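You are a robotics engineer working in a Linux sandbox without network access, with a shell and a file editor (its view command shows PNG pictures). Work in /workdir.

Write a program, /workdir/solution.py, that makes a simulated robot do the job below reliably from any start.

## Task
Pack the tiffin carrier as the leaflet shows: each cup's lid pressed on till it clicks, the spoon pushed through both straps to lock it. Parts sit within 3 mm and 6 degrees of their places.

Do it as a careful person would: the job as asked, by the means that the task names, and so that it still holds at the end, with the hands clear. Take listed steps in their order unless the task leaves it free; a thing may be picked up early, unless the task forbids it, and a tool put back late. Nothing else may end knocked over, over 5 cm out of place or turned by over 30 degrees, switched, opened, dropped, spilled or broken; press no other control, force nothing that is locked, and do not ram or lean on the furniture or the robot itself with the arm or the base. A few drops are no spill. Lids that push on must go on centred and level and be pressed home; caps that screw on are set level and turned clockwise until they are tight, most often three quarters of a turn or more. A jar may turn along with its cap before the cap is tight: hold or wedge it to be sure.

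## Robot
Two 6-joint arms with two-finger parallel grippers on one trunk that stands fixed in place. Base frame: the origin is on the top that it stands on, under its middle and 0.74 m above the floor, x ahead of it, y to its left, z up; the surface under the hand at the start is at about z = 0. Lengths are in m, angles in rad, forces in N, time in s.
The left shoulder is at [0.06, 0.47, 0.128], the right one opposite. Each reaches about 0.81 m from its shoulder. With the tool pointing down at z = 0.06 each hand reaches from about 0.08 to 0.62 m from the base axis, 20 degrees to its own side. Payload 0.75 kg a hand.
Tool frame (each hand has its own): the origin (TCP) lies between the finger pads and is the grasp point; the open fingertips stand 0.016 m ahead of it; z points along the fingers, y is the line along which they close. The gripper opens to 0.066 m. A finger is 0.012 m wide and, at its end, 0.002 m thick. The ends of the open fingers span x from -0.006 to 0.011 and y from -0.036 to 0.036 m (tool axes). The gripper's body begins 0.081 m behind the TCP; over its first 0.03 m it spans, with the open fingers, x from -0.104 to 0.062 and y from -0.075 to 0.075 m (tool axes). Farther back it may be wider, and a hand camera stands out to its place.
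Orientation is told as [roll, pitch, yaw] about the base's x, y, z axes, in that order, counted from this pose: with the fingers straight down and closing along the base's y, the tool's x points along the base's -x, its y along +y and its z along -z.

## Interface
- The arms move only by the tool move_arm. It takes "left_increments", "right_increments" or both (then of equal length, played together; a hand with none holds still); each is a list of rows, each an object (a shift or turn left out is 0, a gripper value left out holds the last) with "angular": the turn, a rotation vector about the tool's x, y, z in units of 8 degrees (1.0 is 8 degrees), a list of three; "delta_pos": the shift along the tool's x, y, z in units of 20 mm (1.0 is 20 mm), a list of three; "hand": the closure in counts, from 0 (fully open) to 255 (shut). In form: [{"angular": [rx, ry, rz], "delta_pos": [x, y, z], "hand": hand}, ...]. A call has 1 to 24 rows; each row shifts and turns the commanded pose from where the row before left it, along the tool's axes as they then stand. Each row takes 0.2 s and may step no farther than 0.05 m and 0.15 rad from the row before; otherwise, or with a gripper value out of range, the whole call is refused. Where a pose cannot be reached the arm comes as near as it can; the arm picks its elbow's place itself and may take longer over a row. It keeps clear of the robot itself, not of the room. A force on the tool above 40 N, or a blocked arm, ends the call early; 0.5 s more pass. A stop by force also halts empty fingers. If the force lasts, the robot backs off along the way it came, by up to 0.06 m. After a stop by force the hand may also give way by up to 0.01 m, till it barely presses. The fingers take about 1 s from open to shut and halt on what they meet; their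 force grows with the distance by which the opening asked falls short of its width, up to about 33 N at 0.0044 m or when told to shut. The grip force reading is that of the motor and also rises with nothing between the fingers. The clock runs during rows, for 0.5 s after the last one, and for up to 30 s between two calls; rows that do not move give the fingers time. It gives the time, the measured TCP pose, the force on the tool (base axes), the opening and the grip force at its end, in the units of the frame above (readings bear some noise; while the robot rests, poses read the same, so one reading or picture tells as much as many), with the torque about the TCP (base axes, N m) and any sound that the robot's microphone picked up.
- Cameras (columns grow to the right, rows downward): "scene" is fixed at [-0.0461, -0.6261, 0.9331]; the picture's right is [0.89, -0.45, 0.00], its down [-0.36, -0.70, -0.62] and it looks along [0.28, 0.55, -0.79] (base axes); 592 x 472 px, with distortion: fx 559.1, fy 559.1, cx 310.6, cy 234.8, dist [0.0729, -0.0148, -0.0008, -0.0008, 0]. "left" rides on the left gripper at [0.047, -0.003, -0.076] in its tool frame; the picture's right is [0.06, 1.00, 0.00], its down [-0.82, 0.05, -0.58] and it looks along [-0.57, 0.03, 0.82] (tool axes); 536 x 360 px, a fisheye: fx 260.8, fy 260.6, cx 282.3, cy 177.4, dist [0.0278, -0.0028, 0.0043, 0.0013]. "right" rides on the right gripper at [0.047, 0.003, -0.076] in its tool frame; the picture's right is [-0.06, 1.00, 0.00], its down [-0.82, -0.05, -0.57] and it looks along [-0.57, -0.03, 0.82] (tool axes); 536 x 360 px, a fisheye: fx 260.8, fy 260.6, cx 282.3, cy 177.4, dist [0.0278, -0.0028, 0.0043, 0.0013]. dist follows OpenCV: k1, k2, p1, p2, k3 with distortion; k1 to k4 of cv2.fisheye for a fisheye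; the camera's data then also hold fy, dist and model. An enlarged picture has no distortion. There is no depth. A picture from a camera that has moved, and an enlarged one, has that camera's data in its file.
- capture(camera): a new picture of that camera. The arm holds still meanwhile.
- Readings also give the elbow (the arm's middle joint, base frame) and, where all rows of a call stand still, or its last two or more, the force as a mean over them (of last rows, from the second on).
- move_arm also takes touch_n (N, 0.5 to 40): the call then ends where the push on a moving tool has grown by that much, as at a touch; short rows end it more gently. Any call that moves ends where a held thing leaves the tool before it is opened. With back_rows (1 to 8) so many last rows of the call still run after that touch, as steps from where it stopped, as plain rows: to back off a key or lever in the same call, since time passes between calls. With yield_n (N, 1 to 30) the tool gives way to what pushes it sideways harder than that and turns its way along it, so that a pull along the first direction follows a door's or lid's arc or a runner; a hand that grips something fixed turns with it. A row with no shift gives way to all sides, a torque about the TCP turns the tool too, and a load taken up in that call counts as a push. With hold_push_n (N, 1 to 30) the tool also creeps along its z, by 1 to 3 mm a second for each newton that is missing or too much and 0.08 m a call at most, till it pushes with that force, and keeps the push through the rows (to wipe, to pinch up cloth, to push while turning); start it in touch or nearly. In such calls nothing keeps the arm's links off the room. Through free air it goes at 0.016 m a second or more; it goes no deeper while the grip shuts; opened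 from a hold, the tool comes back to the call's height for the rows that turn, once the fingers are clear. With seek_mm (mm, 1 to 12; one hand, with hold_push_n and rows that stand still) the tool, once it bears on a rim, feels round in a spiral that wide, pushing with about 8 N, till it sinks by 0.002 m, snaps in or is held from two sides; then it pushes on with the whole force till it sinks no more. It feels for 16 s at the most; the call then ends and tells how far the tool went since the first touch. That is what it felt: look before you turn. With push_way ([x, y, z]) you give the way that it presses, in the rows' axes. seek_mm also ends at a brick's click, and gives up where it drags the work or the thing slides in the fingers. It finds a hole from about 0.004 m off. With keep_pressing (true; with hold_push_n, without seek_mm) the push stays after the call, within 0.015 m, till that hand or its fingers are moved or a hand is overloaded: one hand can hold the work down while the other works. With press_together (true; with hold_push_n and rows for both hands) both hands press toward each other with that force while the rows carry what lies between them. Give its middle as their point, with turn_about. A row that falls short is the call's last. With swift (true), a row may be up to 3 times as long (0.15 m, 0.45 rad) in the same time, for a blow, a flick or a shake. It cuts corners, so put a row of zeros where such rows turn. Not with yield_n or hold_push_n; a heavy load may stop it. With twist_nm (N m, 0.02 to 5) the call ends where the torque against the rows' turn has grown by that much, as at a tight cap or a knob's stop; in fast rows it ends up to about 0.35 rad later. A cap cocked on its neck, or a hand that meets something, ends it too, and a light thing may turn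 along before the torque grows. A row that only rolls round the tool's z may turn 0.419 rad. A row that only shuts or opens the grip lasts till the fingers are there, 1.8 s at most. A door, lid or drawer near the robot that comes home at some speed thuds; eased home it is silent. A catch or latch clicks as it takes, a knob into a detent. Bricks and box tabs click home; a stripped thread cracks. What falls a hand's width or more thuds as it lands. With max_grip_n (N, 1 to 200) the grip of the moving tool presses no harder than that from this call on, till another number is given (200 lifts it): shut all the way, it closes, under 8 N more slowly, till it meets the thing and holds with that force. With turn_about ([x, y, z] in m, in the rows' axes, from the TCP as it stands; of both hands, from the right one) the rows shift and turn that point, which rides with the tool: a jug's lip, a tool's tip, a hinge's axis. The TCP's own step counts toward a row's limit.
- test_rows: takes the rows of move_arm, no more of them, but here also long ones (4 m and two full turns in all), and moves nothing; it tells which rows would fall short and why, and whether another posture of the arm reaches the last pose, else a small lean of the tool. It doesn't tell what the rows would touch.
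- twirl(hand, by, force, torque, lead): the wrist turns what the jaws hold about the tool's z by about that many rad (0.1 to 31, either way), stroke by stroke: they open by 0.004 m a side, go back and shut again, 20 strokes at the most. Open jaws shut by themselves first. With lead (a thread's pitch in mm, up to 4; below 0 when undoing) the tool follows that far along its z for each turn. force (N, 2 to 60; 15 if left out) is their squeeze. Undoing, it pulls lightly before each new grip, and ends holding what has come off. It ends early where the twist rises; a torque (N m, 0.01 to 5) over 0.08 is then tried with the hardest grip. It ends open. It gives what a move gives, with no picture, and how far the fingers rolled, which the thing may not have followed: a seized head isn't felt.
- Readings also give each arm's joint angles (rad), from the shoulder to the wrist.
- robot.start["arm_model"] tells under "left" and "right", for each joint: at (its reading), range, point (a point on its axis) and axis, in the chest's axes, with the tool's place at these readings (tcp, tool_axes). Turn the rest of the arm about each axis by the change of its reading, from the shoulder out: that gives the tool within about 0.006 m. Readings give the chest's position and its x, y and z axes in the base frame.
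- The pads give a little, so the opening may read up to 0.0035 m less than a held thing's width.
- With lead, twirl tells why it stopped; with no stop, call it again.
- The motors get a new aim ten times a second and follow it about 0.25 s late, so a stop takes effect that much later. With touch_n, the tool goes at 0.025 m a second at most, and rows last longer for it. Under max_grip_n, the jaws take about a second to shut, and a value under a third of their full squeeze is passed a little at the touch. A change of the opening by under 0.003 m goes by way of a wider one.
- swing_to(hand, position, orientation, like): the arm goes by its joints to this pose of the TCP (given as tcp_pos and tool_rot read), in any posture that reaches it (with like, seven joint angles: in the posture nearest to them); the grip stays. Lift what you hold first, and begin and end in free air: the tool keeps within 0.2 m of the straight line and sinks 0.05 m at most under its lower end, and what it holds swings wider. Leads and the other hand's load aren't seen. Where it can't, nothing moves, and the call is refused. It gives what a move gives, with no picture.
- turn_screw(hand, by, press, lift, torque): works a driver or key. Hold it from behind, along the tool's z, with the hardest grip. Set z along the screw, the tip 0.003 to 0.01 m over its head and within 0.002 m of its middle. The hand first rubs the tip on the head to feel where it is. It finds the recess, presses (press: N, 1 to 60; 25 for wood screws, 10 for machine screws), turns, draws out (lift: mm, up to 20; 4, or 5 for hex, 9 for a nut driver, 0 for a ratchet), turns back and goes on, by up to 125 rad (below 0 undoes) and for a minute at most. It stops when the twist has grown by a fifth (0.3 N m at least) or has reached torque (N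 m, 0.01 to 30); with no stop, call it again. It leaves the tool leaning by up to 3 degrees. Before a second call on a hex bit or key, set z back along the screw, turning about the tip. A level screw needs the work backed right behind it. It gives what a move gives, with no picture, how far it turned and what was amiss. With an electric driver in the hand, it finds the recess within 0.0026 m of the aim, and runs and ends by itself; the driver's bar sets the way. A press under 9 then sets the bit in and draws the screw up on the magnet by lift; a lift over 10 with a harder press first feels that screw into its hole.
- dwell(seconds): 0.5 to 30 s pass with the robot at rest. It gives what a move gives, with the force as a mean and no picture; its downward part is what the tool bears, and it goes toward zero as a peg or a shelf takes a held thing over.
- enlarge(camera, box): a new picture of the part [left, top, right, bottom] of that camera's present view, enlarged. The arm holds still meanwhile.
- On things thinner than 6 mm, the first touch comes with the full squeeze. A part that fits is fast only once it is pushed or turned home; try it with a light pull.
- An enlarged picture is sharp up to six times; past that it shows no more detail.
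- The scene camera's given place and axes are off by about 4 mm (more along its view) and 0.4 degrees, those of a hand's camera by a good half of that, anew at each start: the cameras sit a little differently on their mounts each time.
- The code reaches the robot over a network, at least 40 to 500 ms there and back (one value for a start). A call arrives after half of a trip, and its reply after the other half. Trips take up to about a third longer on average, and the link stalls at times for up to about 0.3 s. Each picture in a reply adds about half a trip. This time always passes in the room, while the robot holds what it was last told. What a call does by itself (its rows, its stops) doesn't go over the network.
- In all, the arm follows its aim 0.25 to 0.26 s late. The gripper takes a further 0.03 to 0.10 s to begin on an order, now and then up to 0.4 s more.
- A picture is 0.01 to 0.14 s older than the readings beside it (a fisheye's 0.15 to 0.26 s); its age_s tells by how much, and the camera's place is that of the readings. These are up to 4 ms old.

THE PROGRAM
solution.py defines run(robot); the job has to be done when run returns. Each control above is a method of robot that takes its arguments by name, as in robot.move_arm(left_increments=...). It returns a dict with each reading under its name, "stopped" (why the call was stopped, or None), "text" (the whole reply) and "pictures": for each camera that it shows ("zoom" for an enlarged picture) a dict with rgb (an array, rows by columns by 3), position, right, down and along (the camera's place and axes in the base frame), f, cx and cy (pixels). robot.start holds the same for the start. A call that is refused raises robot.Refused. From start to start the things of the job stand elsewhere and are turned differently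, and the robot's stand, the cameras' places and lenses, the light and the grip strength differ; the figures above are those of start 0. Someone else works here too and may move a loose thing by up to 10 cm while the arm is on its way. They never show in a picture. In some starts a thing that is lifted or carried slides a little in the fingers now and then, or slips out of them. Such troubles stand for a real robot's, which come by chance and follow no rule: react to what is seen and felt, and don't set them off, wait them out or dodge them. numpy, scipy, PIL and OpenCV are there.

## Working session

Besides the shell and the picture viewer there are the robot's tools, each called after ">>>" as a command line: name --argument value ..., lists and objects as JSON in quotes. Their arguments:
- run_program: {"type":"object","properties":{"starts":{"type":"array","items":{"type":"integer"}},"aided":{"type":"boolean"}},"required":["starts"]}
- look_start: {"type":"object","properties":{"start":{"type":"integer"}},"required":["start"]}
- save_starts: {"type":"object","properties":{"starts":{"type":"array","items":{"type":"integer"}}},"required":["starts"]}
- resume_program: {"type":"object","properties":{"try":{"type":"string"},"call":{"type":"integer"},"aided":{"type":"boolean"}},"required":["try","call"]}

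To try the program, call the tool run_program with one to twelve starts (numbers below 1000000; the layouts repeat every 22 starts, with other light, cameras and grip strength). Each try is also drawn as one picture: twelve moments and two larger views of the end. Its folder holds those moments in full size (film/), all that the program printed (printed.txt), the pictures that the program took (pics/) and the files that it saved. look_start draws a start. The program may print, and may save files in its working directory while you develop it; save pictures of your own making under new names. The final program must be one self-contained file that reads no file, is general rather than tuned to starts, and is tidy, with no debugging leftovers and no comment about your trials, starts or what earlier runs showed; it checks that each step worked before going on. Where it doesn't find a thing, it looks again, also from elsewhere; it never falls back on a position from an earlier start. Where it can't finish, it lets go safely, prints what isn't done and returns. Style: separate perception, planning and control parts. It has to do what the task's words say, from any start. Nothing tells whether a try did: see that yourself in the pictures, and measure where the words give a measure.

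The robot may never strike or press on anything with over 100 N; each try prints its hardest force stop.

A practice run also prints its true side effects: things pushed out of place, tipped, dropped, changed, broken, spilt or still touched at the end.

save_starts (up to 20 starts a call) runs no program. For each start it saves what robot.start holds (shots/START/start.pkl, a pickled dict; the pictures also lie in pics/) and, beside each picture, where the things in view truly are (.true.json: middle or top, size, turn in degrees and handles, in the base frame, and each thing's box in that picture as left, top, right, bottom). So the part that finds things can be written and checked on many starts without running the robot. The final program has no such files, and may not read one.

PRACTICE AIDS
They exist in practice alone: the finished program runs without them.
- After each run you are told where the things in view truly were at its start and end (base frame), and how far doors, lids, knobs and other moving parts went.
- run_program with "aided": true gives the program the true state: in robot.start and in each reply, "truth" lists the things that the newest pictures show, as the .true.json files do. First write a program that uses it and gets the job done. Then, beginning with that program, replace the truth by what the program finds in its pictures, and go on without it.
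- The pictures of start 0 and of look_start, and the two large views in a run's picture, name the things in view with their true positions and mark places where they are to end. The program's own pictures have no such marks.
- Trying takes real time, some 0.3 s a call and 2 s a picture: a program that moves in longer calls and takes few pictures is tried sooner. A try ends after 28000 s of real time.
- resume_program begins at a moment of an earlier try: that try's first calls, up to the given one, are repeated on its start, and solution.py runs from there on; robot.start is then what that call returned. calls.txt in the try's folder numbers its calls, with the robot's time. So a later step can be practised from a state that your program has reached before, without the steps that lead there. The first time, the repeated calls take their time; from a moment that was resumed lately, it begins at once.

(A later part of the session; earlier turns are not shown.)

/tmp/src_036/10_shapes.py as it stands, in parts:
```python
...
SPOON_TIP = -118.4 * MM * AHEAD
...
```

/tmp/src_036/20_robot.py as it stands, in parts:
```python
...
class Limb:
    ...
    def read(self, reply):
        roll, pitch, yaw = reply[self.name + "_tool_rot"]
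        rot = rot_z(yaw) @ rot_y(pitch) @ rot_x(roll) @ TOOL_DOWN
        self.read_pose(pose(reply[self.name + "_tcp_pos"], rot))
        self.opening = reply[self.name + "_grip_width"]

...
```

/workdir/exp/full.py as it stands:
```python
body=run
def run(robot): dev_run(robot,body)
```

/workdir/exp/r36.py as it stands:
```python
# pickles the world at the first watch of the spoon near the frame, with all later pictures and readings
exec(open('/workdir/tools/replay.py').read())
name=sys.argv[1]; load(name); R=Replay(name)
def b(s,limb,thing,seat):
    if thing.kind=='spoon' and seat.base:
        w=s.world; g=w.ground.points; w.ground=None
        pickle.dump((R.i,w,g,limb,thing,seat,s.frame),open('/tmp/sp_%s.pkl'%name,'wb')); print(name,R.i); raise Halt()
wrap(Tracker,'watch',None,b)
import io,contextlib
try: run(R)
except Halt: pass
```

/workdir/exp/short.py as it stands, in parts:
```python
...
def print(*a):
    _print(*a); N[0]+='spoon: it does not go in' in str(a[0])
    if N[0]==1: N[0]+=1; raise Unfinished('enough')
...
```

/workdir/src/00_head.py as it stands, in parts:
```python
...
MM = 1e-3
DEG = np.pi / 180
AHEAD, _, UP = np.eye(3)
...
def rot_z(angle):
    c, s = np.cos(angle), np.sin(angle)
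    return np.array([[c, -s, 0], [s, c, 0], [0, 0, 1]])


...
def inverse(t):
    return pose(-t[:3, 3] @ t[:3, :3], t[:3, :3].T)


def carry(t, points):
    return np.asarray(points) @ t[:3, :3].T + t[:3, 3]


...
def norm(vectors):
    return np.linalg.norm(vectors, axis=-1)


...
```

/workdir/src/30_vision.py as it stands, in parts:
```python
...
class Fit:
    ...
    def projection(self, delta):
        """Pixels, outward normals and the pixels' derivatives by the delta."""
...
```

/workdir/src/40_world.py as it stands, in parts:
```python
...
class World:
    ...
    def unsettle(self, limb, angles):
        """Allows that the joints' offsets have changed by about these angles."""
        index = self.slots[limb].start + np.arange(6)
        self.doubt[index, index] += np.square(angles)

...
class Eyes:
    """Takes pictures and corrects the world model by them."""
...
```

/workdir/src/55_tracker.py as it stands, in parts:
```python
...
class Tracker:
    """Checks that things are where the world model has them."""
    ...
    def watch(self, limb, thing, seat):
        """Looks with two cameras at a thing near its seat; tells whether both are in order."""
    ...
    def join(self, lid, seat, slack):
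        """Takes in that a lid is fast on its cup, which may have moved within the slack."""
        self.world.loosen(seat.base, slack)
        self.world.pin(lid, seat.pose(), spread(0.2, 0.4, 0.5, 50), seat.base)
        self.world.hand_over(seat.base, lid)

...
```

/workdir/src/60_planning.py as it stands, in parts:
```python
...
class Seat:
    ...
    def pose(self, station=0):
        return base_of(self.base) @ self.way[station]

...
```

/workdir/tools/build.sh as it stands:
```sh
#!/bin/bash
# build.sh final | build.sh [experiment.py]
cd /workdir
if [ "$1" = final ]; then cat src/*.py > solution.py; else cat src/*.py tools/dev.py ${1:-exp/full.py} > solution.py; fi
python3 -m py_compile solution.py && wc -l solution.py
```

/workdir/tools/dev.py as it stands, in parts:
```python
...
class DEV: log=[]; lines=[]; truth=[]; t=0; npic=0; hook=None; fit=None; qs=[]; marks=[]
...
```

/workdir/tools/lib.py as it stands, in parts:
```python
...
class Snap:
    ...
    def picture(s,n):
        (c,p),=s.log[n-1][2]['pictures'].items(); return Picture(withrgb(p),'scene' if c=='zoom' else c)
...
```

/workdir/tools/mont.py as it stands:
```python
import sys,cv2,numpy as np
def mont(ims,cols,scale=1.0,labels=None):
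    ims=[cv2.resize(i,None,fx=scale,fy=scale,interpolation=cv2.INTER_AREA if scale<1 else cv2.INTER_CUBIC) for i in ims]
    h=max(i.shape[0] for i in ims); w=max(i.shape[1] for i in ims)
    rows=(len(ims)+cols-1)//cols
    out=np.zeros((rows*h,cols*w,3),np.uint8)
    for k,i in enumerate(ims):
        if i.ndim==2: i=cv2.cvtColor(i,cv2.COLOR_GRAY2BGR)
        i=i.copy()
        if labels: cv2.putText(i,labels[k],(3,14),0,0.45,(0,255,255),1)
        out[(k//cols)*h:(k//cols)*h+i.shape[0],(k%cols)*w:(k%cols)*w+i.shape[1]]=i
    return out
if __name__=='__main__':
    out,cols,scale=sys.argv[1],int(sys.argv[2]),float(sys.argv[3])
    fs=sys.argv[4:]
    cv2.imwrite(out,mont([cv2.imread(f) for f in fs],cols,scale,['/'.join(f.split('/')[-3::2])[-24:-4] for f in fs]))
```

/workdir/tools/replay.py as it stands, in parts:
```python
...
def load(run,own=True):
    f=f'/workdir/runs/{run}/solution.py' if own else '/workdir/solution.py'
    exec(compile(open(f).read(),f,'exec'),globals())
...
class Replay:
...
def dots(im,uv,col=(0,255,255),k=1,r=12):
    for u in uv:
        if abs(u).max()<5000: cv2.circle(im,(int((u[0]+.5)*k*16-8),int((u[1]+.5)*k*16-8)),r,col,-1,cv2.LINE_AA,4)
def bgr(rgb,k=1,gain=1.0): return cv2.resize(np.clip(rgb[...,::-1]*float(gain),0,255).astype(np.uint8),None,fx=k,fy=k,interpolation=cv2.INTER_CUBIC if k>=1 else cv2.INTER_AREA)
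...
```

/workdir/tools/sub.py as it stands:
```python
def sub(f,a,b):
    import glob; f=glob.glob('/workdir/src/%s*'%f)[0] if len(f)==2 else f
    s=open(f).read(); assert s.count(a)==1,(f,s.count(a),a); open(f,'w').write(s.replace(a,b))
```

```bash
cd /workdir && export OMP_NUM_THREADS=1 OPENBLAS_NUM_THREADS=1; (for s in 188 190 193 194 196; do python3 exp/r36.py 035_start$s; done > /tmp/o3 2>&1 &) ; cat > exp/r37.py <<'E'
# open-loop replay of the spoon's watches with the present perception
exec(open('/workdir/tools/replay.py').read())
load(None,False)
import io,contextlib
def go(name,show=(),upto=99):
    i,w,g,limb,thing,seat,frame=pickle.load(open('/tmp/sp_%s.pkl'%name,'rb')); w.ground=ConvexHull(g)
    R=Replay(name); R.i=i; T=Tracker.__new__(Tracker); T.eyes=Eyes(R,w); T.world=w; T.frame=frame
    ims={}; out=[]
    def hook(picture,anchor,fit):
        if R.i in show and anchor is thing:
            k=1.0; im=ims[R.i]=bgr(picture.rgb,k,min(2.5,200/np.percentile(picture.rgb,97)))
            px=fit.projection(fit.delta)[0]; dots(im,px[fit.hits>0],(0,255,255),k,20); dots(im,px[fit.hits==0],(255,0,255),k,20)
    DEV.hook=hook
    while R.i<len(R.log)-3 and len(out)<upto:
        n,k,d=R.log[R.i]
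        if ''.join(x[0][0] for x in R.log[R.i:R.i+4])=='ceee':
            tr={t['name']:t for x in R.log[R.i:R.i+4] for t in x[2].get('truth',[])}
            with suppress(Setback): T.watch(limb,thing,seat)
            F=pose(tr['tiffin frame']['centre'],rot_z(tr['tiffin frame']['yaw']*DEG)); 
            mid=carry(thing.pose(),UP*-2.6*MM)-carry(frame.pose(),UP*101.7*MM)-(np.array(tr['locking spoon']['centre'])-F[:3,3])
            tip=carry(inverse(seat.pose())@thing.pose(),SPOON_TIP)-SPOON_TIP
            out.append((R.i,tip*1e3,mid@seat.pose()[:3,:3]*1e3,carry(thing.local,SPOON_TIP)@inverse(limb.pose())[:3,:3]*1e3, carry(thing.local,SPOON_TIP)*1e3))
        else:
            R.i+=1
            if 'left_tcp_pos' in d and n not in('capture','enlarge'):
                for l in w.limbs.values():
                    b=l.joints; l.read(d); w.unsettle(l,0.002*np.sqrt(abs(l.joints-b)))
    if ims: cv2.imwrite('/tmp/a.png',mont(list(ims.values()),3,1,[str(n) for n in ims]))
    return out
if __name__=='__main__' and len(sys.argv)>1:
    for c,tip,mid,_,loc in go(sys.argv[1],[int(a) for a in sys.argv[2:]]): print(c,'tip',tip,'mid err',mid,'tip in tool',loc)
E
python3 exp/r37.py 038_start239 331 332 337 338 343 344
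```

```text
327 tip [176.5  23.2 120.5] mid err [ 0.7 -0.6 -0.2] tip in tool [-172.9    2.2   58.4]
332 tip [185.6  -2.1   1.6] mid err [ 0.  -0.3  0.5] tip in tool [-173.2    2.3   58.7]
338 tip [164.8  -0.8  -2.6] mid err [ 0.2 -1.1 -1.3] tip in tool [-172.1    2.6   62. ]
344 tip [161.2  -0.6  -1.7] mid err [ 0.2 -1.7 -1.2] tip in tool [-171.3    2.6   62.4]
349 tip [162.5   1.3  -1.4] mid err [-0.3 -0.3 -0.9] tip in tool [-171.7    2.7   62.7]
357 tip [161.8  -1.2  -2.9] mid err [ 0.8 -0.9 -1.8] tip in tool [-172.2    2.3   59.6]
362 tip [161.6   1.9   2.1] mid err [ 0.6 -0.9 -0.7] tip in tool [-173.     2.1   58. ]
368 tip [161.8   0.2   1.5] mid err [ 2.1 -1.4 -2.2] tip in tool [-172.7    1.6   56.8]
373 tip [162.3   1.9   2. ] mid err [ 2.1 -1.3 -1.5] tip in tool [-173.2    1.3   54.8]
380 tip [160.9  -0.9  -0.3] mid err [ 0.4 -0.8 -1.3] tip in tool [-174.6    0.3   51.5]
385 tip [161.9  -0.1  -1. ] mid err [ 1.3 -1.  -1.2] tip in tool [-174.8    0.    48.5]
394 tip [151.3   0.4  -3. ] mid err [ 0.2 -1.  -1.1] tip in tool [-175.7   -0.    47.3]
399 tip [133.9  -0.3  -2.5] mid err [ 0.2 -1.2 -0.8] tip in tool [-176.    -0.2   46.2]
404 tip [88.8  0.3 -0.4] mid err [-0.7 -0.3 -1. ] tip in tool [-176.8   -0.3   42.6]
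410 tip [45.5 -1.4  0.1] mid err [-1.1 -1.5 -1.9] tip in tool [-177.8    1.6   38. ]
415 tip [90.4  1.8 -0.2] mid err [-0.3 -0.7 -0.3] tip in tool [-176.7    0.4   43.1]
420 tip [135.4  -0.9  -0.7] mid err [-0.  -0.4 -0.1] tip in tool [-175.8    0.2   48. ]
425 tip [153.3  -0.5  -2.2] mid err [ 0.3 -0.5 -1.4] tip in tool [-173.8    0.4   55.2]
```

View /tmp/a.png

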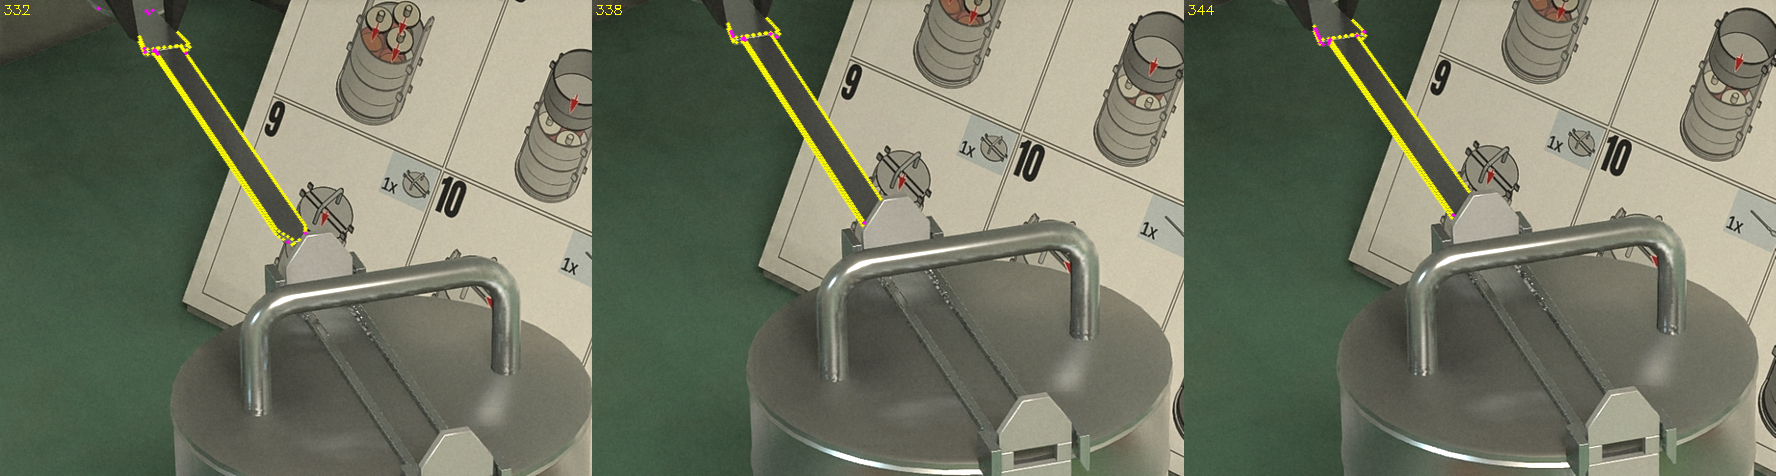

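```bash
cd /workdir && export OMP_NUM_THREADS=1 OPENBLAS_NUM_THREADS=1; sed -i "s/if R.i in show and anchor is thing:/if R.i in show and anchor is thing and picture.camera!='scene':/" exp/r37.py; python3 exp/r37.py 038_start239 332 338 344 349 357 362 >/dev/null; for s in 226 223 234; do python3 exp/r37.py 038_start$s | head -7; done; sed -n 1,80p src/30_vision.py | sed -n '/class Picture/,/^def /p'
```

```text
299 tip [184.9  -1.4  50. ] mid err [-0.9 -0.   0.9] tip in tool [-170.7   -0.8   58.6]
304 tip [185.    0.2  -1. ] mid err [-1.1  0.4  0.8] tip in tool [-170.6   -0.9   58.8]
309 tip [163.1   2.2  -5. ] mid err [-0.2 -0.  -0.2] tip in tool [-169.6   -0.7   62.3]
314 tip [186.5  -0.5  -0.6] mid err [-0.8  0.3  0.5] tip in tool [-169.8   -0.9   60.7]
319 tip [162.4  -1.8  -4.7] mid err [-0.4  0.1 -0.4] tip in tool [-169.4   -0.5   62.5]
326 tip [153.1  -1.3  -3.1] mid err [-0.7  0.  -0.7] tip in tool [-169.3   -0.8   62.9]
331 tip [135.9  -0.1  -1.7] mid err [-0.5  0.  -0.1] tip in tool [-169.7   -0.8   61.8]
288 tip [183.5  -1.5  83.7] mid err [-0.3  1.9  1.9] tip in tool [-177.     1.7   10.5]
293 tip [186.7  -1.5  -2.3] mid err [-0.5  1.4  1.5] tip in tool [-177.2    1.6   10.6]
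299 tip [163.5  -0.2  -2.4] mid err [-0.4  1.6  0.5] tip in tool [-177.3    1.6   11.9]
307 tip [154.5  -0.3  -1. ] mid err [0.4 1.3 0. ] tip in tool [-177.     1.5   12.3]
312 tip [135.   -1.6  -0.3] mid err [-0.5  1.1  0.3] tip in tool [-177.1    1.6   11.7]
317 tip [90.7  0.7  0.6] mid err [-0.5  1.3  0.4] tip in tool [-177.2    1.6   10.9]
322 tip [45.6  0.5  1.1] mid err [-0.7  0.3  1.4] tip in tool [-177.     1.6    9.1]
331 tip [184.7   0.6  85.9] mid err [-2.2  1.4  2.1] tip in tool [-177.7    0.1    9.7]
336 tip [186.1  -1.3  -1.4] mid err [-1.3  0.5  2. ] tip in tool [-177.9    0.1    9.8]
342 tip [162.1  -0.2  -0. ] mid err [-1.2  0.7  0.8] tip in tool [-177.9    0.1   10. ]
347 tip [152.5  -0.2   0.2] mid err [-0.9  1.2  1.1] tip in tool [-177.9    0.2   10. ]
352 tip [133.9   0.5   1. ] mid err [-1.4  0.8  1.9] tip in tool [-178.1   -0.1    9.6]
357 tip [89.8 -0.3  2.8] mid err [-0.5  0.7  1.3] tip in tool [-177.9    0.5    6.7]
362 tip [45.2  0.8  0.5] mid err [-0.1  0.7  1.3] tip in tool [-177.6    0.1    6.3]
class Picture:
    """A picture from the named camera, with its edge points, their normals and weights."""

    def __init__(self, data, camera):
        self.camera, self.rgb = camera, data["rgb"]
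        self.lens, self.read_pose = Lens(data), camera_pose(data)
        smooth = cv2.GaussianBlur(self.rgb.astype(np.float32), (0, 0), 0.9)
        gx, gy = cv2.Scharr(smooth, -1, 1, 0) / 32, cv2.Scharr(smooth, -1, 0, 1) / 32
        xx, xy, yy = ((a * b).sum(axis=2) for a, b in ((gx, gx), (gx, gy), (gy, gy)))
        slope = np.sqrt((xx + yy + np.hypot(xx - yy, 2 * xy)) / 2)
        grain = max(0.3, np.percentile(slope[slope > 0][::7], 35))
        rows, columns = np.nonzero(slope > 2 * grain)
        angles = np.arctan2(2 * xy[rows, columns], (xx - yy)[rows, columns]) / 2
        spots, normals = np.c_[columns, rows], np.c_[np.cos(angles), np.sin(angles)]
        here = slope[rows, columns]
        far_back, back, ahead, far_ahead = (sample(slope, spots + normals * d) for d in (-3, -1, 1, 3))
        weights = np.minimum(1, (here - np.minimum(far_back, far_ahead)) / (4 * grain))
        keep = (here > back) & (here >= ahead) & (weights > 0.35)
        offsets = (ahead - back)[keep] / (2 * (2 * here - ahead - back)[keep])
        self.normals, self.weights = normals[keep], weights[keep]
        self.spots = spots[keep] + self.normals * offsets[:, None]
        self.tree = cKDTree(self.spots)
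```

View /tmp/a.png

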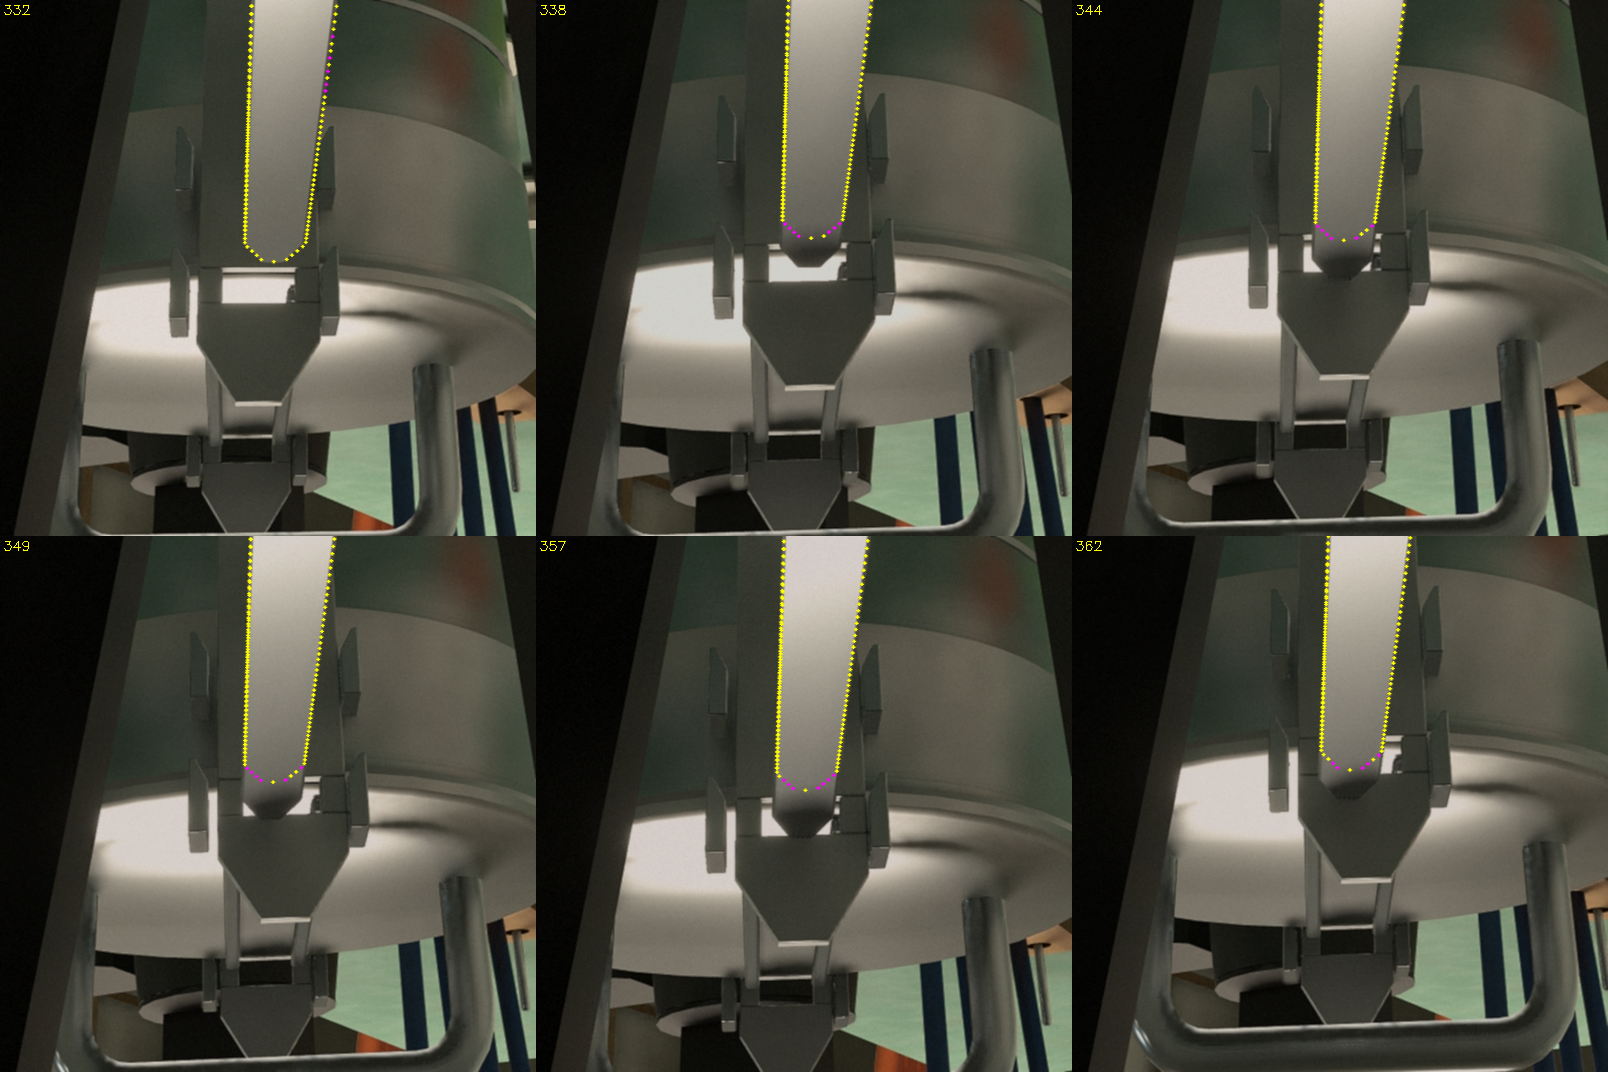

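```bash
cd /workdir && export OMP_NUM_THREADS=1 OPENBLAS_NUM_THREADS=1; cat > /tmp/e.py <<'E'
import sys; sys.path.insert(0,'tools')
from sub import sub
sub('30','''    """A picture from the named camera, with its edge points, their normals and weights."""

    def __init__(self, data, camera):
        self.camera, self.rgb = camera, data["rgb"]
''','''    """A picture from the named camera, with its edge points, their normals and weights.

    A close-up has a focus: the point around which an outline counts most.
    """

    def __init__(self, data, camera, focus=None):
        self.camera, self.rgb, self.focus = camera, data["rgb"], focus
''')
sub('30','''    return shown, len(shown) / max(1, len(samples))
''','''    counts = 1 if picture.focus is None else np.where(norm(shown[:, 0] - picture.focus) < 10 * MM, FOCUS, 1)
    return np.repeat(shown, counts, axis=0), len(shown) / max(1, len(samples))
''')
E
python3 /tmp/e.py; bash tools/build.sh; cat > exp/r38.py <<'E'
import sys; A=sys.argv[1:]; sys.argv=sys.argv[:1]
exec(open('/workdir/exp/r37.py').read())
for name in A[1:]:
    for FOCUS in eval(A[0]):
        o=go(name,upto=9)
        if FOCUS==eval(A[0])[0]: print(name,'x    ',' '.join('%6.0f'%r[1][0] for r in o))
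        print('   F',FOCUS,'tool z',' '.join('%6.1f'%r[4][2] for r in o),'| tip z',' '.join('%4.1f'%r[1][2] for r in o[1:]),'| err',' '.join('%4.1f'%r[2][2] for r in o[1:]),flush=True)
E
python3 exp/r38.py "(1,5,10)" 038_start239 038_start226 038_start223; cat /tmp/o3
```

```text
2475 solution.py
038_start239 x        176    186    165    161    163    162    162    162    162
   F 1 tool z   58.4   58.7   62.0   62.4   62.7   59.6   58.0   56.8   54.8 | tip z  1.6 -2.6 -1.7 -1.4 -2.9  2.1  1.5  2.0 | err  0.5 -1.3 -1.2 -0.9 -1.8 -0.7 -2.2 -1.5
   F 5 tool z   58.4   58.7   62.0   62.4   62.7   59.6   58.0   56.8   54.8 | tip z  1.6 -2.6 -1.7 -1.4 -2.9  2.1  1.5  2.0 | err  0.5 -1.3 -1.2 -0.9 -1.8 -0.7 -2.2 -1.5
   F 10 tool z   58.4   58.7   62.0   62.4   62.7   59.6   58.0   56.8   54.8 | tip z  1.6 -2.6 -1.7 -1.4 -2.9  2.1  1.5  2.0 | err  0.5 -1.3 -1.2 -0.9 -1.8 -0.7 -2.2 -1.5
038_start226 x        185    185    163    186    162    153    136     90     45
   F 1 tool z   58.6   58.8   62.3   60.7   62.5   62.9   61.8   58.9   49.4 | tip z -1.0 -5.0 -0.6 -4.7 -3.1 -1.7 -0.3  5.5 | err  0.8 -0.2  0.5 -0.4 -0.7 -0.1  0.5  1.0
   F 5 tool z   58.6   58.8   62.3   60.7   62.5   62.9   61.8   58.9   49.4 | tip z -1.0 -5.0 -0.6 -4.7 -3.1 -1.7 -0.3  5.5 | err  0.8 -0.2  0.5 -0.4 -0.7 -0.1  0.5  1.0
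   F 10 tool z   58.6   58.8   62.3   60.7   62.5   62.9   61.8   58.9   49.4 | tip z -1.0 -5.0 -0.6 -4.7 -3.1 -1.7 -0.3  5.5 | err  0.8 -0.2  0.5 -0.4 -0.7 -0.1  0.5  1.0
038_start223 x        184    187    163    155    135     91     46     29     20
   F 1 tool z   10.5   10.6   11.9   12.3   11.7   10.9    9.1    7.7    6.6 | tip z -2.3 -2.4 -1.0 -0.3  0.6  1.1  1.1  1.1 | err  1.5  0.5  0.0  0.3  0.4  1.4  1.1  0.5
   F 5 tool z   10.5   10.6   11.9   12.3   11.7   10.9    9.1    7.7    6.6 | tip z -2.3 -2.4 -1.0 -0.3  0.6  1.1  1.1  1.1 | err  1.5  0.5  0.0  0.3  0.4  1.4  1.1  0.5
   F 10 tool z   10.5   10.6   11.9   12.3   11.7   10.9    9.1    7.7    6.6 | tip z -2.3 -2.4 -1.0 -0.3  0.6  1.1  1.1  1.1 | err  1.5  0.5  0.0  0.3  0.4  1.4  1.1  0.5
035_start188 814
035_start190 877
```

```bash
cd /workdir; ls; ls src; wc -l src/*; grep -n "FOCUS\|focus" src/*.py; grep -n "def close_ups" -A25 src/40_world.py; cat exp/r38.py; cat /tmp/o3; ls /tmp/sp_*
```

```text
__pycache__
exp
pics
runs
shots
solution.py
src
start0
tools
v
00_head.py
10_shapes.py
20_robot.py
30_vision.py
40_world.py
50_finder.py
55_tracker.py
60_planning.py
70_control.py
80_job.py
   152 src/00_head.py
   206 src/10_shapes.py
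   160 src/20_robot.py
   274 src/30_vision.py
   305 src/40_world.py
   177 src/50_finder.py
   178 src/55_tracker.py
   461 src/60_planning.py
   132 src/70_control.py
   343 src/80_job.py
  2388 total
src/30_vision.py:61:    A close-up has a focus: the point around which an outline counts most.
src/30_vision.py:64:    def __init__(self, data, camera, focus=None):
src/30_vision.py:65:        self.camera, self.rgb, self.focus = camera, data["rgb"], focus
src/30_vision.py:168:    counts = 1 if picture.focus is None else np.where(norm(shown[:, 0] - picture.focus) < 10 * MM, FOCUS, 1)
183:    def close_ups(self, limb, point):
184-        """Views of a point from a hand and from the scene camera, enlarged as far as they stay sharp."""
185-        spots = {name: self.lenses[name].project(carry(inverse(self.world.cameras[name].pose()), point))
186-                 for name in (limb.name, "scene")}
187-        return [Picture(self.tile(name, spot, 0), name) for name, spot in spots.items()
188-                if self.lenses[name].shows(spot, border=-10)]
189-
190-    def overview(self):
191-        size = self.lenses["scene"].size
192-        return Picture(mosaic([self.tile("scene", size * [u, v], 0.37 * size[0])
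193-                               for u, v in itertools.product((0, 0.5, 1), repeat=2)]), "scene")
194-
195-    def screens(self, picture, things=(), margin=-0.3 * MM):
196-        """What may hide these things in the picture."""
197-        world = self.world
198-        screens = [(*fixture, 3 * MM) for fixture in world.fixtures()]
199-        for name, limb in world.limbs.items():
200-            if name == picture.camera:
201-                screens += [(*link, 1.2 * MM) for link in limb.shapes() if link[0] is not PALM]
202-            else:
203-                screens += [(*link, 3 * MM) for link in limb.shapes()]
204-        return screens + [(t.shape, t.pose(), margin) for t in world.known() if t not in things]
205-
206-    def outline(self, picture, thing):
207-        return visible_outline(thing.shape, thing.pose(), picture, self.world.cameras[picture.camera].pose(),
208-                               self.screens(picture, [thing]))
import sys; A=sys.argv[1:]; sys.argv=sys.argv[:1]
exec(open('/workdir/exp/r37.py').read())
for name in A[1:]:
    for FOCUS in eval(A[0]):
        o=go(name,upto=9)
        if FOCUS==eval(A[0])[0]: print(name,'x    ',' '.join('%6.0f'%r[1][0] for r in o))
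        print('   F',FOCUS,'tool z',' '.join('%6.1f'%r[4][2] for r in o),'| tip z',' '.join('%4.1f'%r[1][2] for r in o[1:]),'| err',' '.join('%4.1f'%r[2][2] for r in o[1:]),flush=True)
035_start188 814
035_start190 877
035_start193 1111
/tmp/sp_032_start177.pkl
/tmp/sp_032_start178.pkl
/tmp/sp_032_start181.pkl
/tmp/sp_032_start183.pkl
/tmp/sp_032_start187.pkl
/tmp/sp_034_start176.pkl
/tmp/sp_035_start188.pkl
/tmp/sp_035_start190.pkl
/tmp/sp_035_start193.pkl
/tmp/sp_038_start223.pkl
/tmp/sp_038_start226.pkl
/tmp/sp_038_start234.pkl
/tmp/sp_038_start239.pkl
```

```bash
cd /workdir; cat src/30_vision.py
```

```text
# ======================================================================================
# Perception: pictures and their edges
# ======================================================================================

def camera_pose(data):
    u, _, v = np.linalg.svd(np.array([data["right"], data["down"], data["along"]], float).T)
    return pose(data["position"], u @ v)


class Lens:
    """Maps between camera axes and pixels."""

    def __init__(self, data):
        self.focal = np.array([data["f"], data.get("fy", data["f"])])
        self.centre = np.array([data["cx"], data["cy"]]) - 0.5
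        self.size = np.array(data["rgb"].shape[1::-1])
        self.model = data.get("model")
        self.dist = np.array(data.get("dist", np.zeros(5)), float)

    def project(self, points):
        k = self.dist
        if self.model == "fisheye":
            radius = norm(points[..., :2]) + 1e-12
            angle = np.arctan2(radius, points[..., 2])
            a2 = np.minimum(angle ** 2, 2.5)
            gain = angle * (1 + a2 * (k[0] + a2 * (k[1] + a2 * (k[2] + a2 * k[3])))) / radius
            return points[..., :2] * gain[..., None] * self.focal + self.centre
        flat = points[..., :2] / np.maximum(points[..., 2:], 1e-3)
        if self.model:
            r2 = np.minimum((flat ** 2).sum(axis=-1, keepdims=True), 1.0)
            skew = k[[3, 2]]
            gain = 1 + r2 * (k[0] + r2 * (k[1] + r2 * k[4])) + 2 * (flat @ skew)[..., None]
            flat = flat * gain + r2 * skew
        return flat * self.focal + self.centre

    def rays(self, pixels):
        flat = ((np.asarray(pixels, float) - self.centre) / self.focal)[:, None]
        if self.model:
            undistort = cv2.fisheye.undistortPoints if self.model == "fisheye" else cv2.undistortPoints
            flat = undistort(flat, np.eye(3), self.dist)
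        return np.c_[flat[:, 0], np.ones(len(flat))]

    def shows(self, pixels, border=4):
        inside = ((pixels > border) & (pixels < self.size - 1 - border)).all(axis=-1)
        if self.model == "fisheye":
            inside &= norm((pixels - self.centre) / self.focal) < 1.08
        return inside


def sample(image, pixels):
    """Bilinear values of an image at a list of pixels."""
    pixels = np.clip(pixels, 0, np.array(image.shape[1::-1]) - 1.001)
    (u, v), (a, b) = pixels.astype(int).T, (pixels % 1).T
    return ((image[v, u].T * (1 - a) + image[v, u + 1].T * a) * (1 - b)
            + (image[v + 1, u].T * (1 - a) + image[v + 1, u + 1].T * a) * b).T


class Picture:
    """A picture from the named camera, with its edge points, their normals and weights.

    A close-up has a focus: the point around which an outline counts most.
    """

    def __init__(self, data, camera, focus=None):
        self.camera, self.rgb, self.focus = camera, data["rgb"], focus
        self.lens, self.read_pose = Lens(data), camera_pose(data)
        smooth = cv2.GaussianBlur(self.rgb.astype(np.float32), (0, 0), 0.9)
        gx, gy = cv2.Scharr(smooth, -1, 1, 0) / 32, cv2.Scharr(smooth, -1, 0, 1) / 32
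        xx, xy, yy = ((a * b).sum(axis=2) for a, b in ((gx, gx), (gx, gy), (gy, gy)))
        slope = np.sqrt((xx + yy + np.hypot(xx - yy, 2 * xy)) / 2)
        grain = max(0.3, np.percentile(slope[slope > 0][::7], 35))
        rows, columns = np.nonzero(slope > 2 * grain)
        angles = np.arctan2(2 * xy[rows, columns], (xx - yy)[rows, columns]) / 2
        spots, normals = np.c_[columns, rows], np.c_[np.cos(angles), np.sin(angles)]
        here = slope[rows, columns]
        far_back, back, ahead, far_ahead = (sample(slope, spots + normals * d) for d in (-3, -1, 1, 3))
        weights = np.minimum(1, (here - np.minimum(far_back, far_ahead)) / (4 * grain))
        keep = (here > back) & (here >= ahead) & (weights > 0.35)
        offsets = (ahead - back)[keep] / (2 * (2 * here - ahead - back)[keep])
        self.normals, self.weights = normals[keep], weights[keep]
        self.spots = spots[keep] + self.normals * offsets[:, None]
        self.tree = cKDTree(self.spots)


def mosaic(tiles):
    """One picture made of enlarged parts of the same view."""
    focal = min(tile["f"] for tile in tiles)
    lenses = [Lens(tile) for tile in tiles]
    low = np.min([-lens.centre / lens.focal for lens in lenses], axis=0) * focal
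    high = np.max([(lens.size - lens.centre) / lens.focal for lens in lenses], axis=0) * focal
    size = tuple((high - low).astype(int).tolist())
    total, weight = 0, 1e-6
    for tile, lens in zip(tiles, lenses):
        scale = focal / tile["f"]
        warp = np.c_[np.eye(2) * scale, -low - lens.centre * scale]
        ramps = [np.clip(np.minimum(np.arange(n), np.arange(n)[::-1]) - 2, 0, 30) for n in lens.size]
        share = cv2.warpAffine(np.outer(ramps[1], ramps[0]).astype(np.float32), warp, size)[..., None]
        total = total + share * cv2.warpAffine(tile["rgb"], warp, size, flags=cv2.INTER_CUBIC)
        weight = weight + share
    return {**tiles[0], "rgb": (total / weight).round().astype(np.uint8),
            "f": focal, "cx": 0.5 - low[0], "cy": 0.5 - low[1]}


class EdgeMap:
    """A grid that tells how well an edge of each direction is borne out at each place."""

    BINS = 12

    def __init__(self, spots, normals, weights, low, high, cell):
        self.low, self.cell = low, cell
        self.size = np.maximum(2, ((high - low) / cell).astype(int) + 2)
        inside = np.flatnonzero(((spots > low) & (spots < high)).all(axis=1))
        inside = inside[np.argsort(weights[inside])]
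        u, v = ((spots[inside] - low) / cell + 0.5).astype(int).T
        grid = np.zeros((self.BINS, self.size[1], self.size[0]), np.float32)
        grid[self.bin_of(normals[inside]), v, u] = weights[inside]
        self.grid = np.maximum(grid, 0.7 * np.maximum(np.roll(grid, 1, 0), np.roll(grid, -1, 0)))
        for layer in self.grid:
            layer[:] = np.minimum(1, 2.1 * cv2.GaussianBlur(layer, (0, 0), 0.9))
            layer -= 0.7 * cv2.blur(layer, (13, 13))
            layer[[0, -1]] = layer[:, [0, -1]] = 0

    def bin_of(self, normals):
        turns = np.arctan2(normals[..., 1], normals[..., 0]) / np.pi
        return np.rint(turns * self.BINS).astype(int) % self.BINS

    def support(self, spots, normals):
        cells = np.clip(((spots - self.low) / self.cell + 0.5).astype(np.int32), 0, self.size - 1)
        return self.grid[self.bin_of(normals), cells[..., 1], cells[..., 0]]

    def sweep(self, offsets, normals):
        """The mean support of a flat template, for its origin in every cell."""
        total = np.zeros(self.grid.shape[1:], np.float32)
        height, width = total.shape
        for (u, v), k in zip(np.rint(offsets / self.cell).astype(int), self.bin_of(normals)):
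            if abs(u) < width and abs(v) < height:
                total[max(0, -v):height - max(0, v), max(0, -u):width - max(0, u)] += \
                    self.grid[k, max(0, v):height + min(0, v), max(0, u):width + min(0, u)]
        return total / len(offsets)


# ======================================================================================
# Perception: fitting outlines
# ======================================================================================

def placed(samples, place):
    samples = samples @ place[:3, :3].T
    samples[:, 0] += place[:3, 3]
    return samples


def unscreened(samples, picture, camera, screens):
    """The samples that the picture shows past the screens: shapes with their poses and margins."""
    samples = samples[picture.lens.shows(picture.lens.project(carry(inverse(camera), samples[:, 0])))]
    for screen, where, margin in screens:
        if len(samples):
            back = inverse(where)
            samples = samples[~screen.hides(carry(back, camera[:3, 3]), carry(back, samples[:, 0]), margin)]
    return samples


def visible_outline(shape, place, picture, camera, screens):
    """The edge samples of a placed shape that the picture shows, and their share of its outline."""
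    eye = carry(inverse(place), camera[:3, 3])
    pixel = max(norm(eye - shape.centre), 0.05) / picture.lens.focal[0]
    samples = shape.outline(eye, np.clip(4 * pixel, 2 * MM, 5 * MM), pixel < 0.65 * MM)
    shown = unscreened(placed(samples, place), picture, camera, screens)
    counts = 1 if picture.focus is None else np.where(norm(shown[:, 0] - picture.focus) < 10 * MM, FOCUS, 1)
    return np.repeat(shown, counts, axis=0), len(shown) / max(1, len(samples))


class Fit:
    """Finds the delta, about an origin, that lays edge samples onto a picture's edges.

    `quality` is the share of samples that met an edge. `rows @ delta = values` is what
    the picture says, scaled to unit noise; only so many samples count as independent.
    """

    INDEPENDENT = 20

    def __init__(self, picture, camera, samples, origin, doubt):
        self.picture, self.view = picture, inverse(camera)
        self.samples, self.origin = samples, origin
        self.doubt = doubt + spread(0.05, 0.05, 0.02, 0.02)
        self.pixel = np.median(norm(samples[:, 0] - camera[:3, 3])) / picture.lens.focal[0]
        self.tolerance = np.hypot(0.6, 0.25 * MM / self.pixel)
        self.delta = np.zeros(6)
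        self.search()
        self.refine()

    def projection(self, delta):
        """Pixels, outward normals and the pixels' derivatives by the delta."""
        def project(points):
            return self.picture.lens.project(carry(self.view, points))
        rot = rot_of(delta[3:])
        arms = (self.samples[:, 0] - self.origin) @ rot.T
        points = self.origin + delta[:3] + arms
        pixels = project(points)
        by_shift = np.stack([project(points + e * 1e-6) - pixels for e in np.eye(3)], axis=2) / 1e-6
        tangents = np.einsum("nij,nj->ni", by_shift, self.samples[:, 1] @ rot.T)
        outward = np.einsum("nij,nj->ni", by_shift, self.samples[:, 2:].sum(axis=1) @ rot.T)
        normals = unit(tangents[:, ::-1] * [1, -1])
        normals *= np.where((normals * outward).sum(axis=1) < 0, -1, 1)[:, None]
        return pixels, normals, np.concatenate([by_shift, np.cross(arms[:, None], by_shift)], axis=2)

    def search(self):
        """Tries deltas drawn from the doubt, narrowing down on ever finer edge maps."""
        random = np.random.default_rng(0)
        root = np.linalg.cholesky(self.doubt)
        some = random.permutation(len(self.samples))[:220]
        pixels, normals, slopes = (a[some] for a in self.projection(self.delta))
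        across = np.einsum("ni,nij->nj", normals, slopes) @ root
        powers, axes = np.linalg.eigh(across.T @ across / len(across))
        reach = np.sqrt(np.maximum(powers, 1e-9))
        if reach[-1] < 0.7 * self.tolerance:
            return
        root = root @ axes
        low = np.maximum(pixels.min(axis=0) - 6 * reach[-1] - 12, -12)
        high = np.minimum(pixels.max(axis=0) + 6 * reach[-1] + 12, self.picture.lens.size + 12)
        finest = 1.5 * self.tolerance
        cell, best = max(finest, reach[-1] / 4), np.zeros(6)
        trials = np.r_[[best], 1.4 * random.normal(size=(1500, 6))]
        for _ in range(8):
            edges = EdgeMap(self.picture.spots, self.picture.normals, self.picture.weights, low, high, cell)
            for width in (1.0, 0.5):
                moved = pixels + ((trials - best) @ (slopes @ root).reshape(-1, 6).T).reshape(len(trials), -1, 2)
                scores = edges.support(moved, normals).mean(axis=1) - 0.004 * (trials ** 2).sum(axis=1)
                elite = trials[np.argsort(-scores)[:24]]
                steps = random.normal(size=(480, 6)) * np.minimum(0.6, width * cell / reach)
                trials = np.r_[elite, np.repeat(elite, 20, axis=0) + steps]
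            best = trials[0]
            self.delta = root @ best
            if cell <= finest:
                break
            cell = max(finest, cell / 1.7)
            pixels, normals, slopes = (a[some] for a in self.projection(self.delta))

    def offsets(self, pixels, normals, window):
        """The distance along each normal to the nearest edge of like direction, or inf."""
        picture = self.picture
        gaps, found = picture.tree.query(pixels, k=8, distance_upper_bound=window + 0.7)
        found = np.minimum(found, len(picture.spots) - 1)
        alike = abs(np.einsum("nkj,nj->nk", picture.normals[found], normals)) > 0.92
        costs = np.where(alike, gaps + 2 * self.tolerance * (1 - picture.weights[found]), np.inf)
        chosen = found[np.arange(len(found)), costs.argmin(axis=1)]
        along = ((picture.spots[chosen] - pixels) * normals).sum(axis=1)
        return np.where(np.isfinite(costs.min(axis=1)), along, np.inf), picture.weights[chosen]

    def refine(self):
        """Robust least squares, with the outline's apparent swelling as a seventh unknown."""
        prior = np.zeros((7, 7))
        prior[:6, :6] = np.linalg.inv(self.doubt)
        prior[6, 6] = (0.5 * self.tolerance) ** -2
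        state = np.r_[self.delta, 0]
        for window in np.array([4, 3, 3, 2.5, 2.5]) * self.tolerance:
            pixels, normals, slopes = self.projection(state[:6])
            offsets, strengths = self.offsets(pixels + normals * state[6], normals, window)
            met = np.isfinite(offsets)
            design = np.c_[np.einsum("ni,nij->nj", normals, slopes), np.ones(len(met))][met]
            weights = strengths[met] / (self.tolerance ** 2 + offsets[met] ** 2)
            weights /= 1 + met.sum() / self.INDEPENDENT
            information = design.T @ (design * weights[:, None])
            pull = design.T @ (weights * offsets[met]) + information @ state
            state = np.linalg.solve(information + prior, pull)
        self.delta = state[:6]
        self.hits = (abs(offsets) < 1.6 * self.tolerance) * np.minimum(1, 1.5 * strengths)
        self.quality = self.hits.mean()
        coupling = information[:6, 6] / (information[6, 6] + prior[6, 6])
        powers, axes = np.linalg.eigh(information[:6, :6] - np.outer(coupling, information[6, :6]))
        roots = np.sqrt(np.maximum(powers, 1e-3))
        self.rows = axes.T * roots[:, None]
        self.values = axes.T @ (pull[:6] - coupling * pull[6]) / roots
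```

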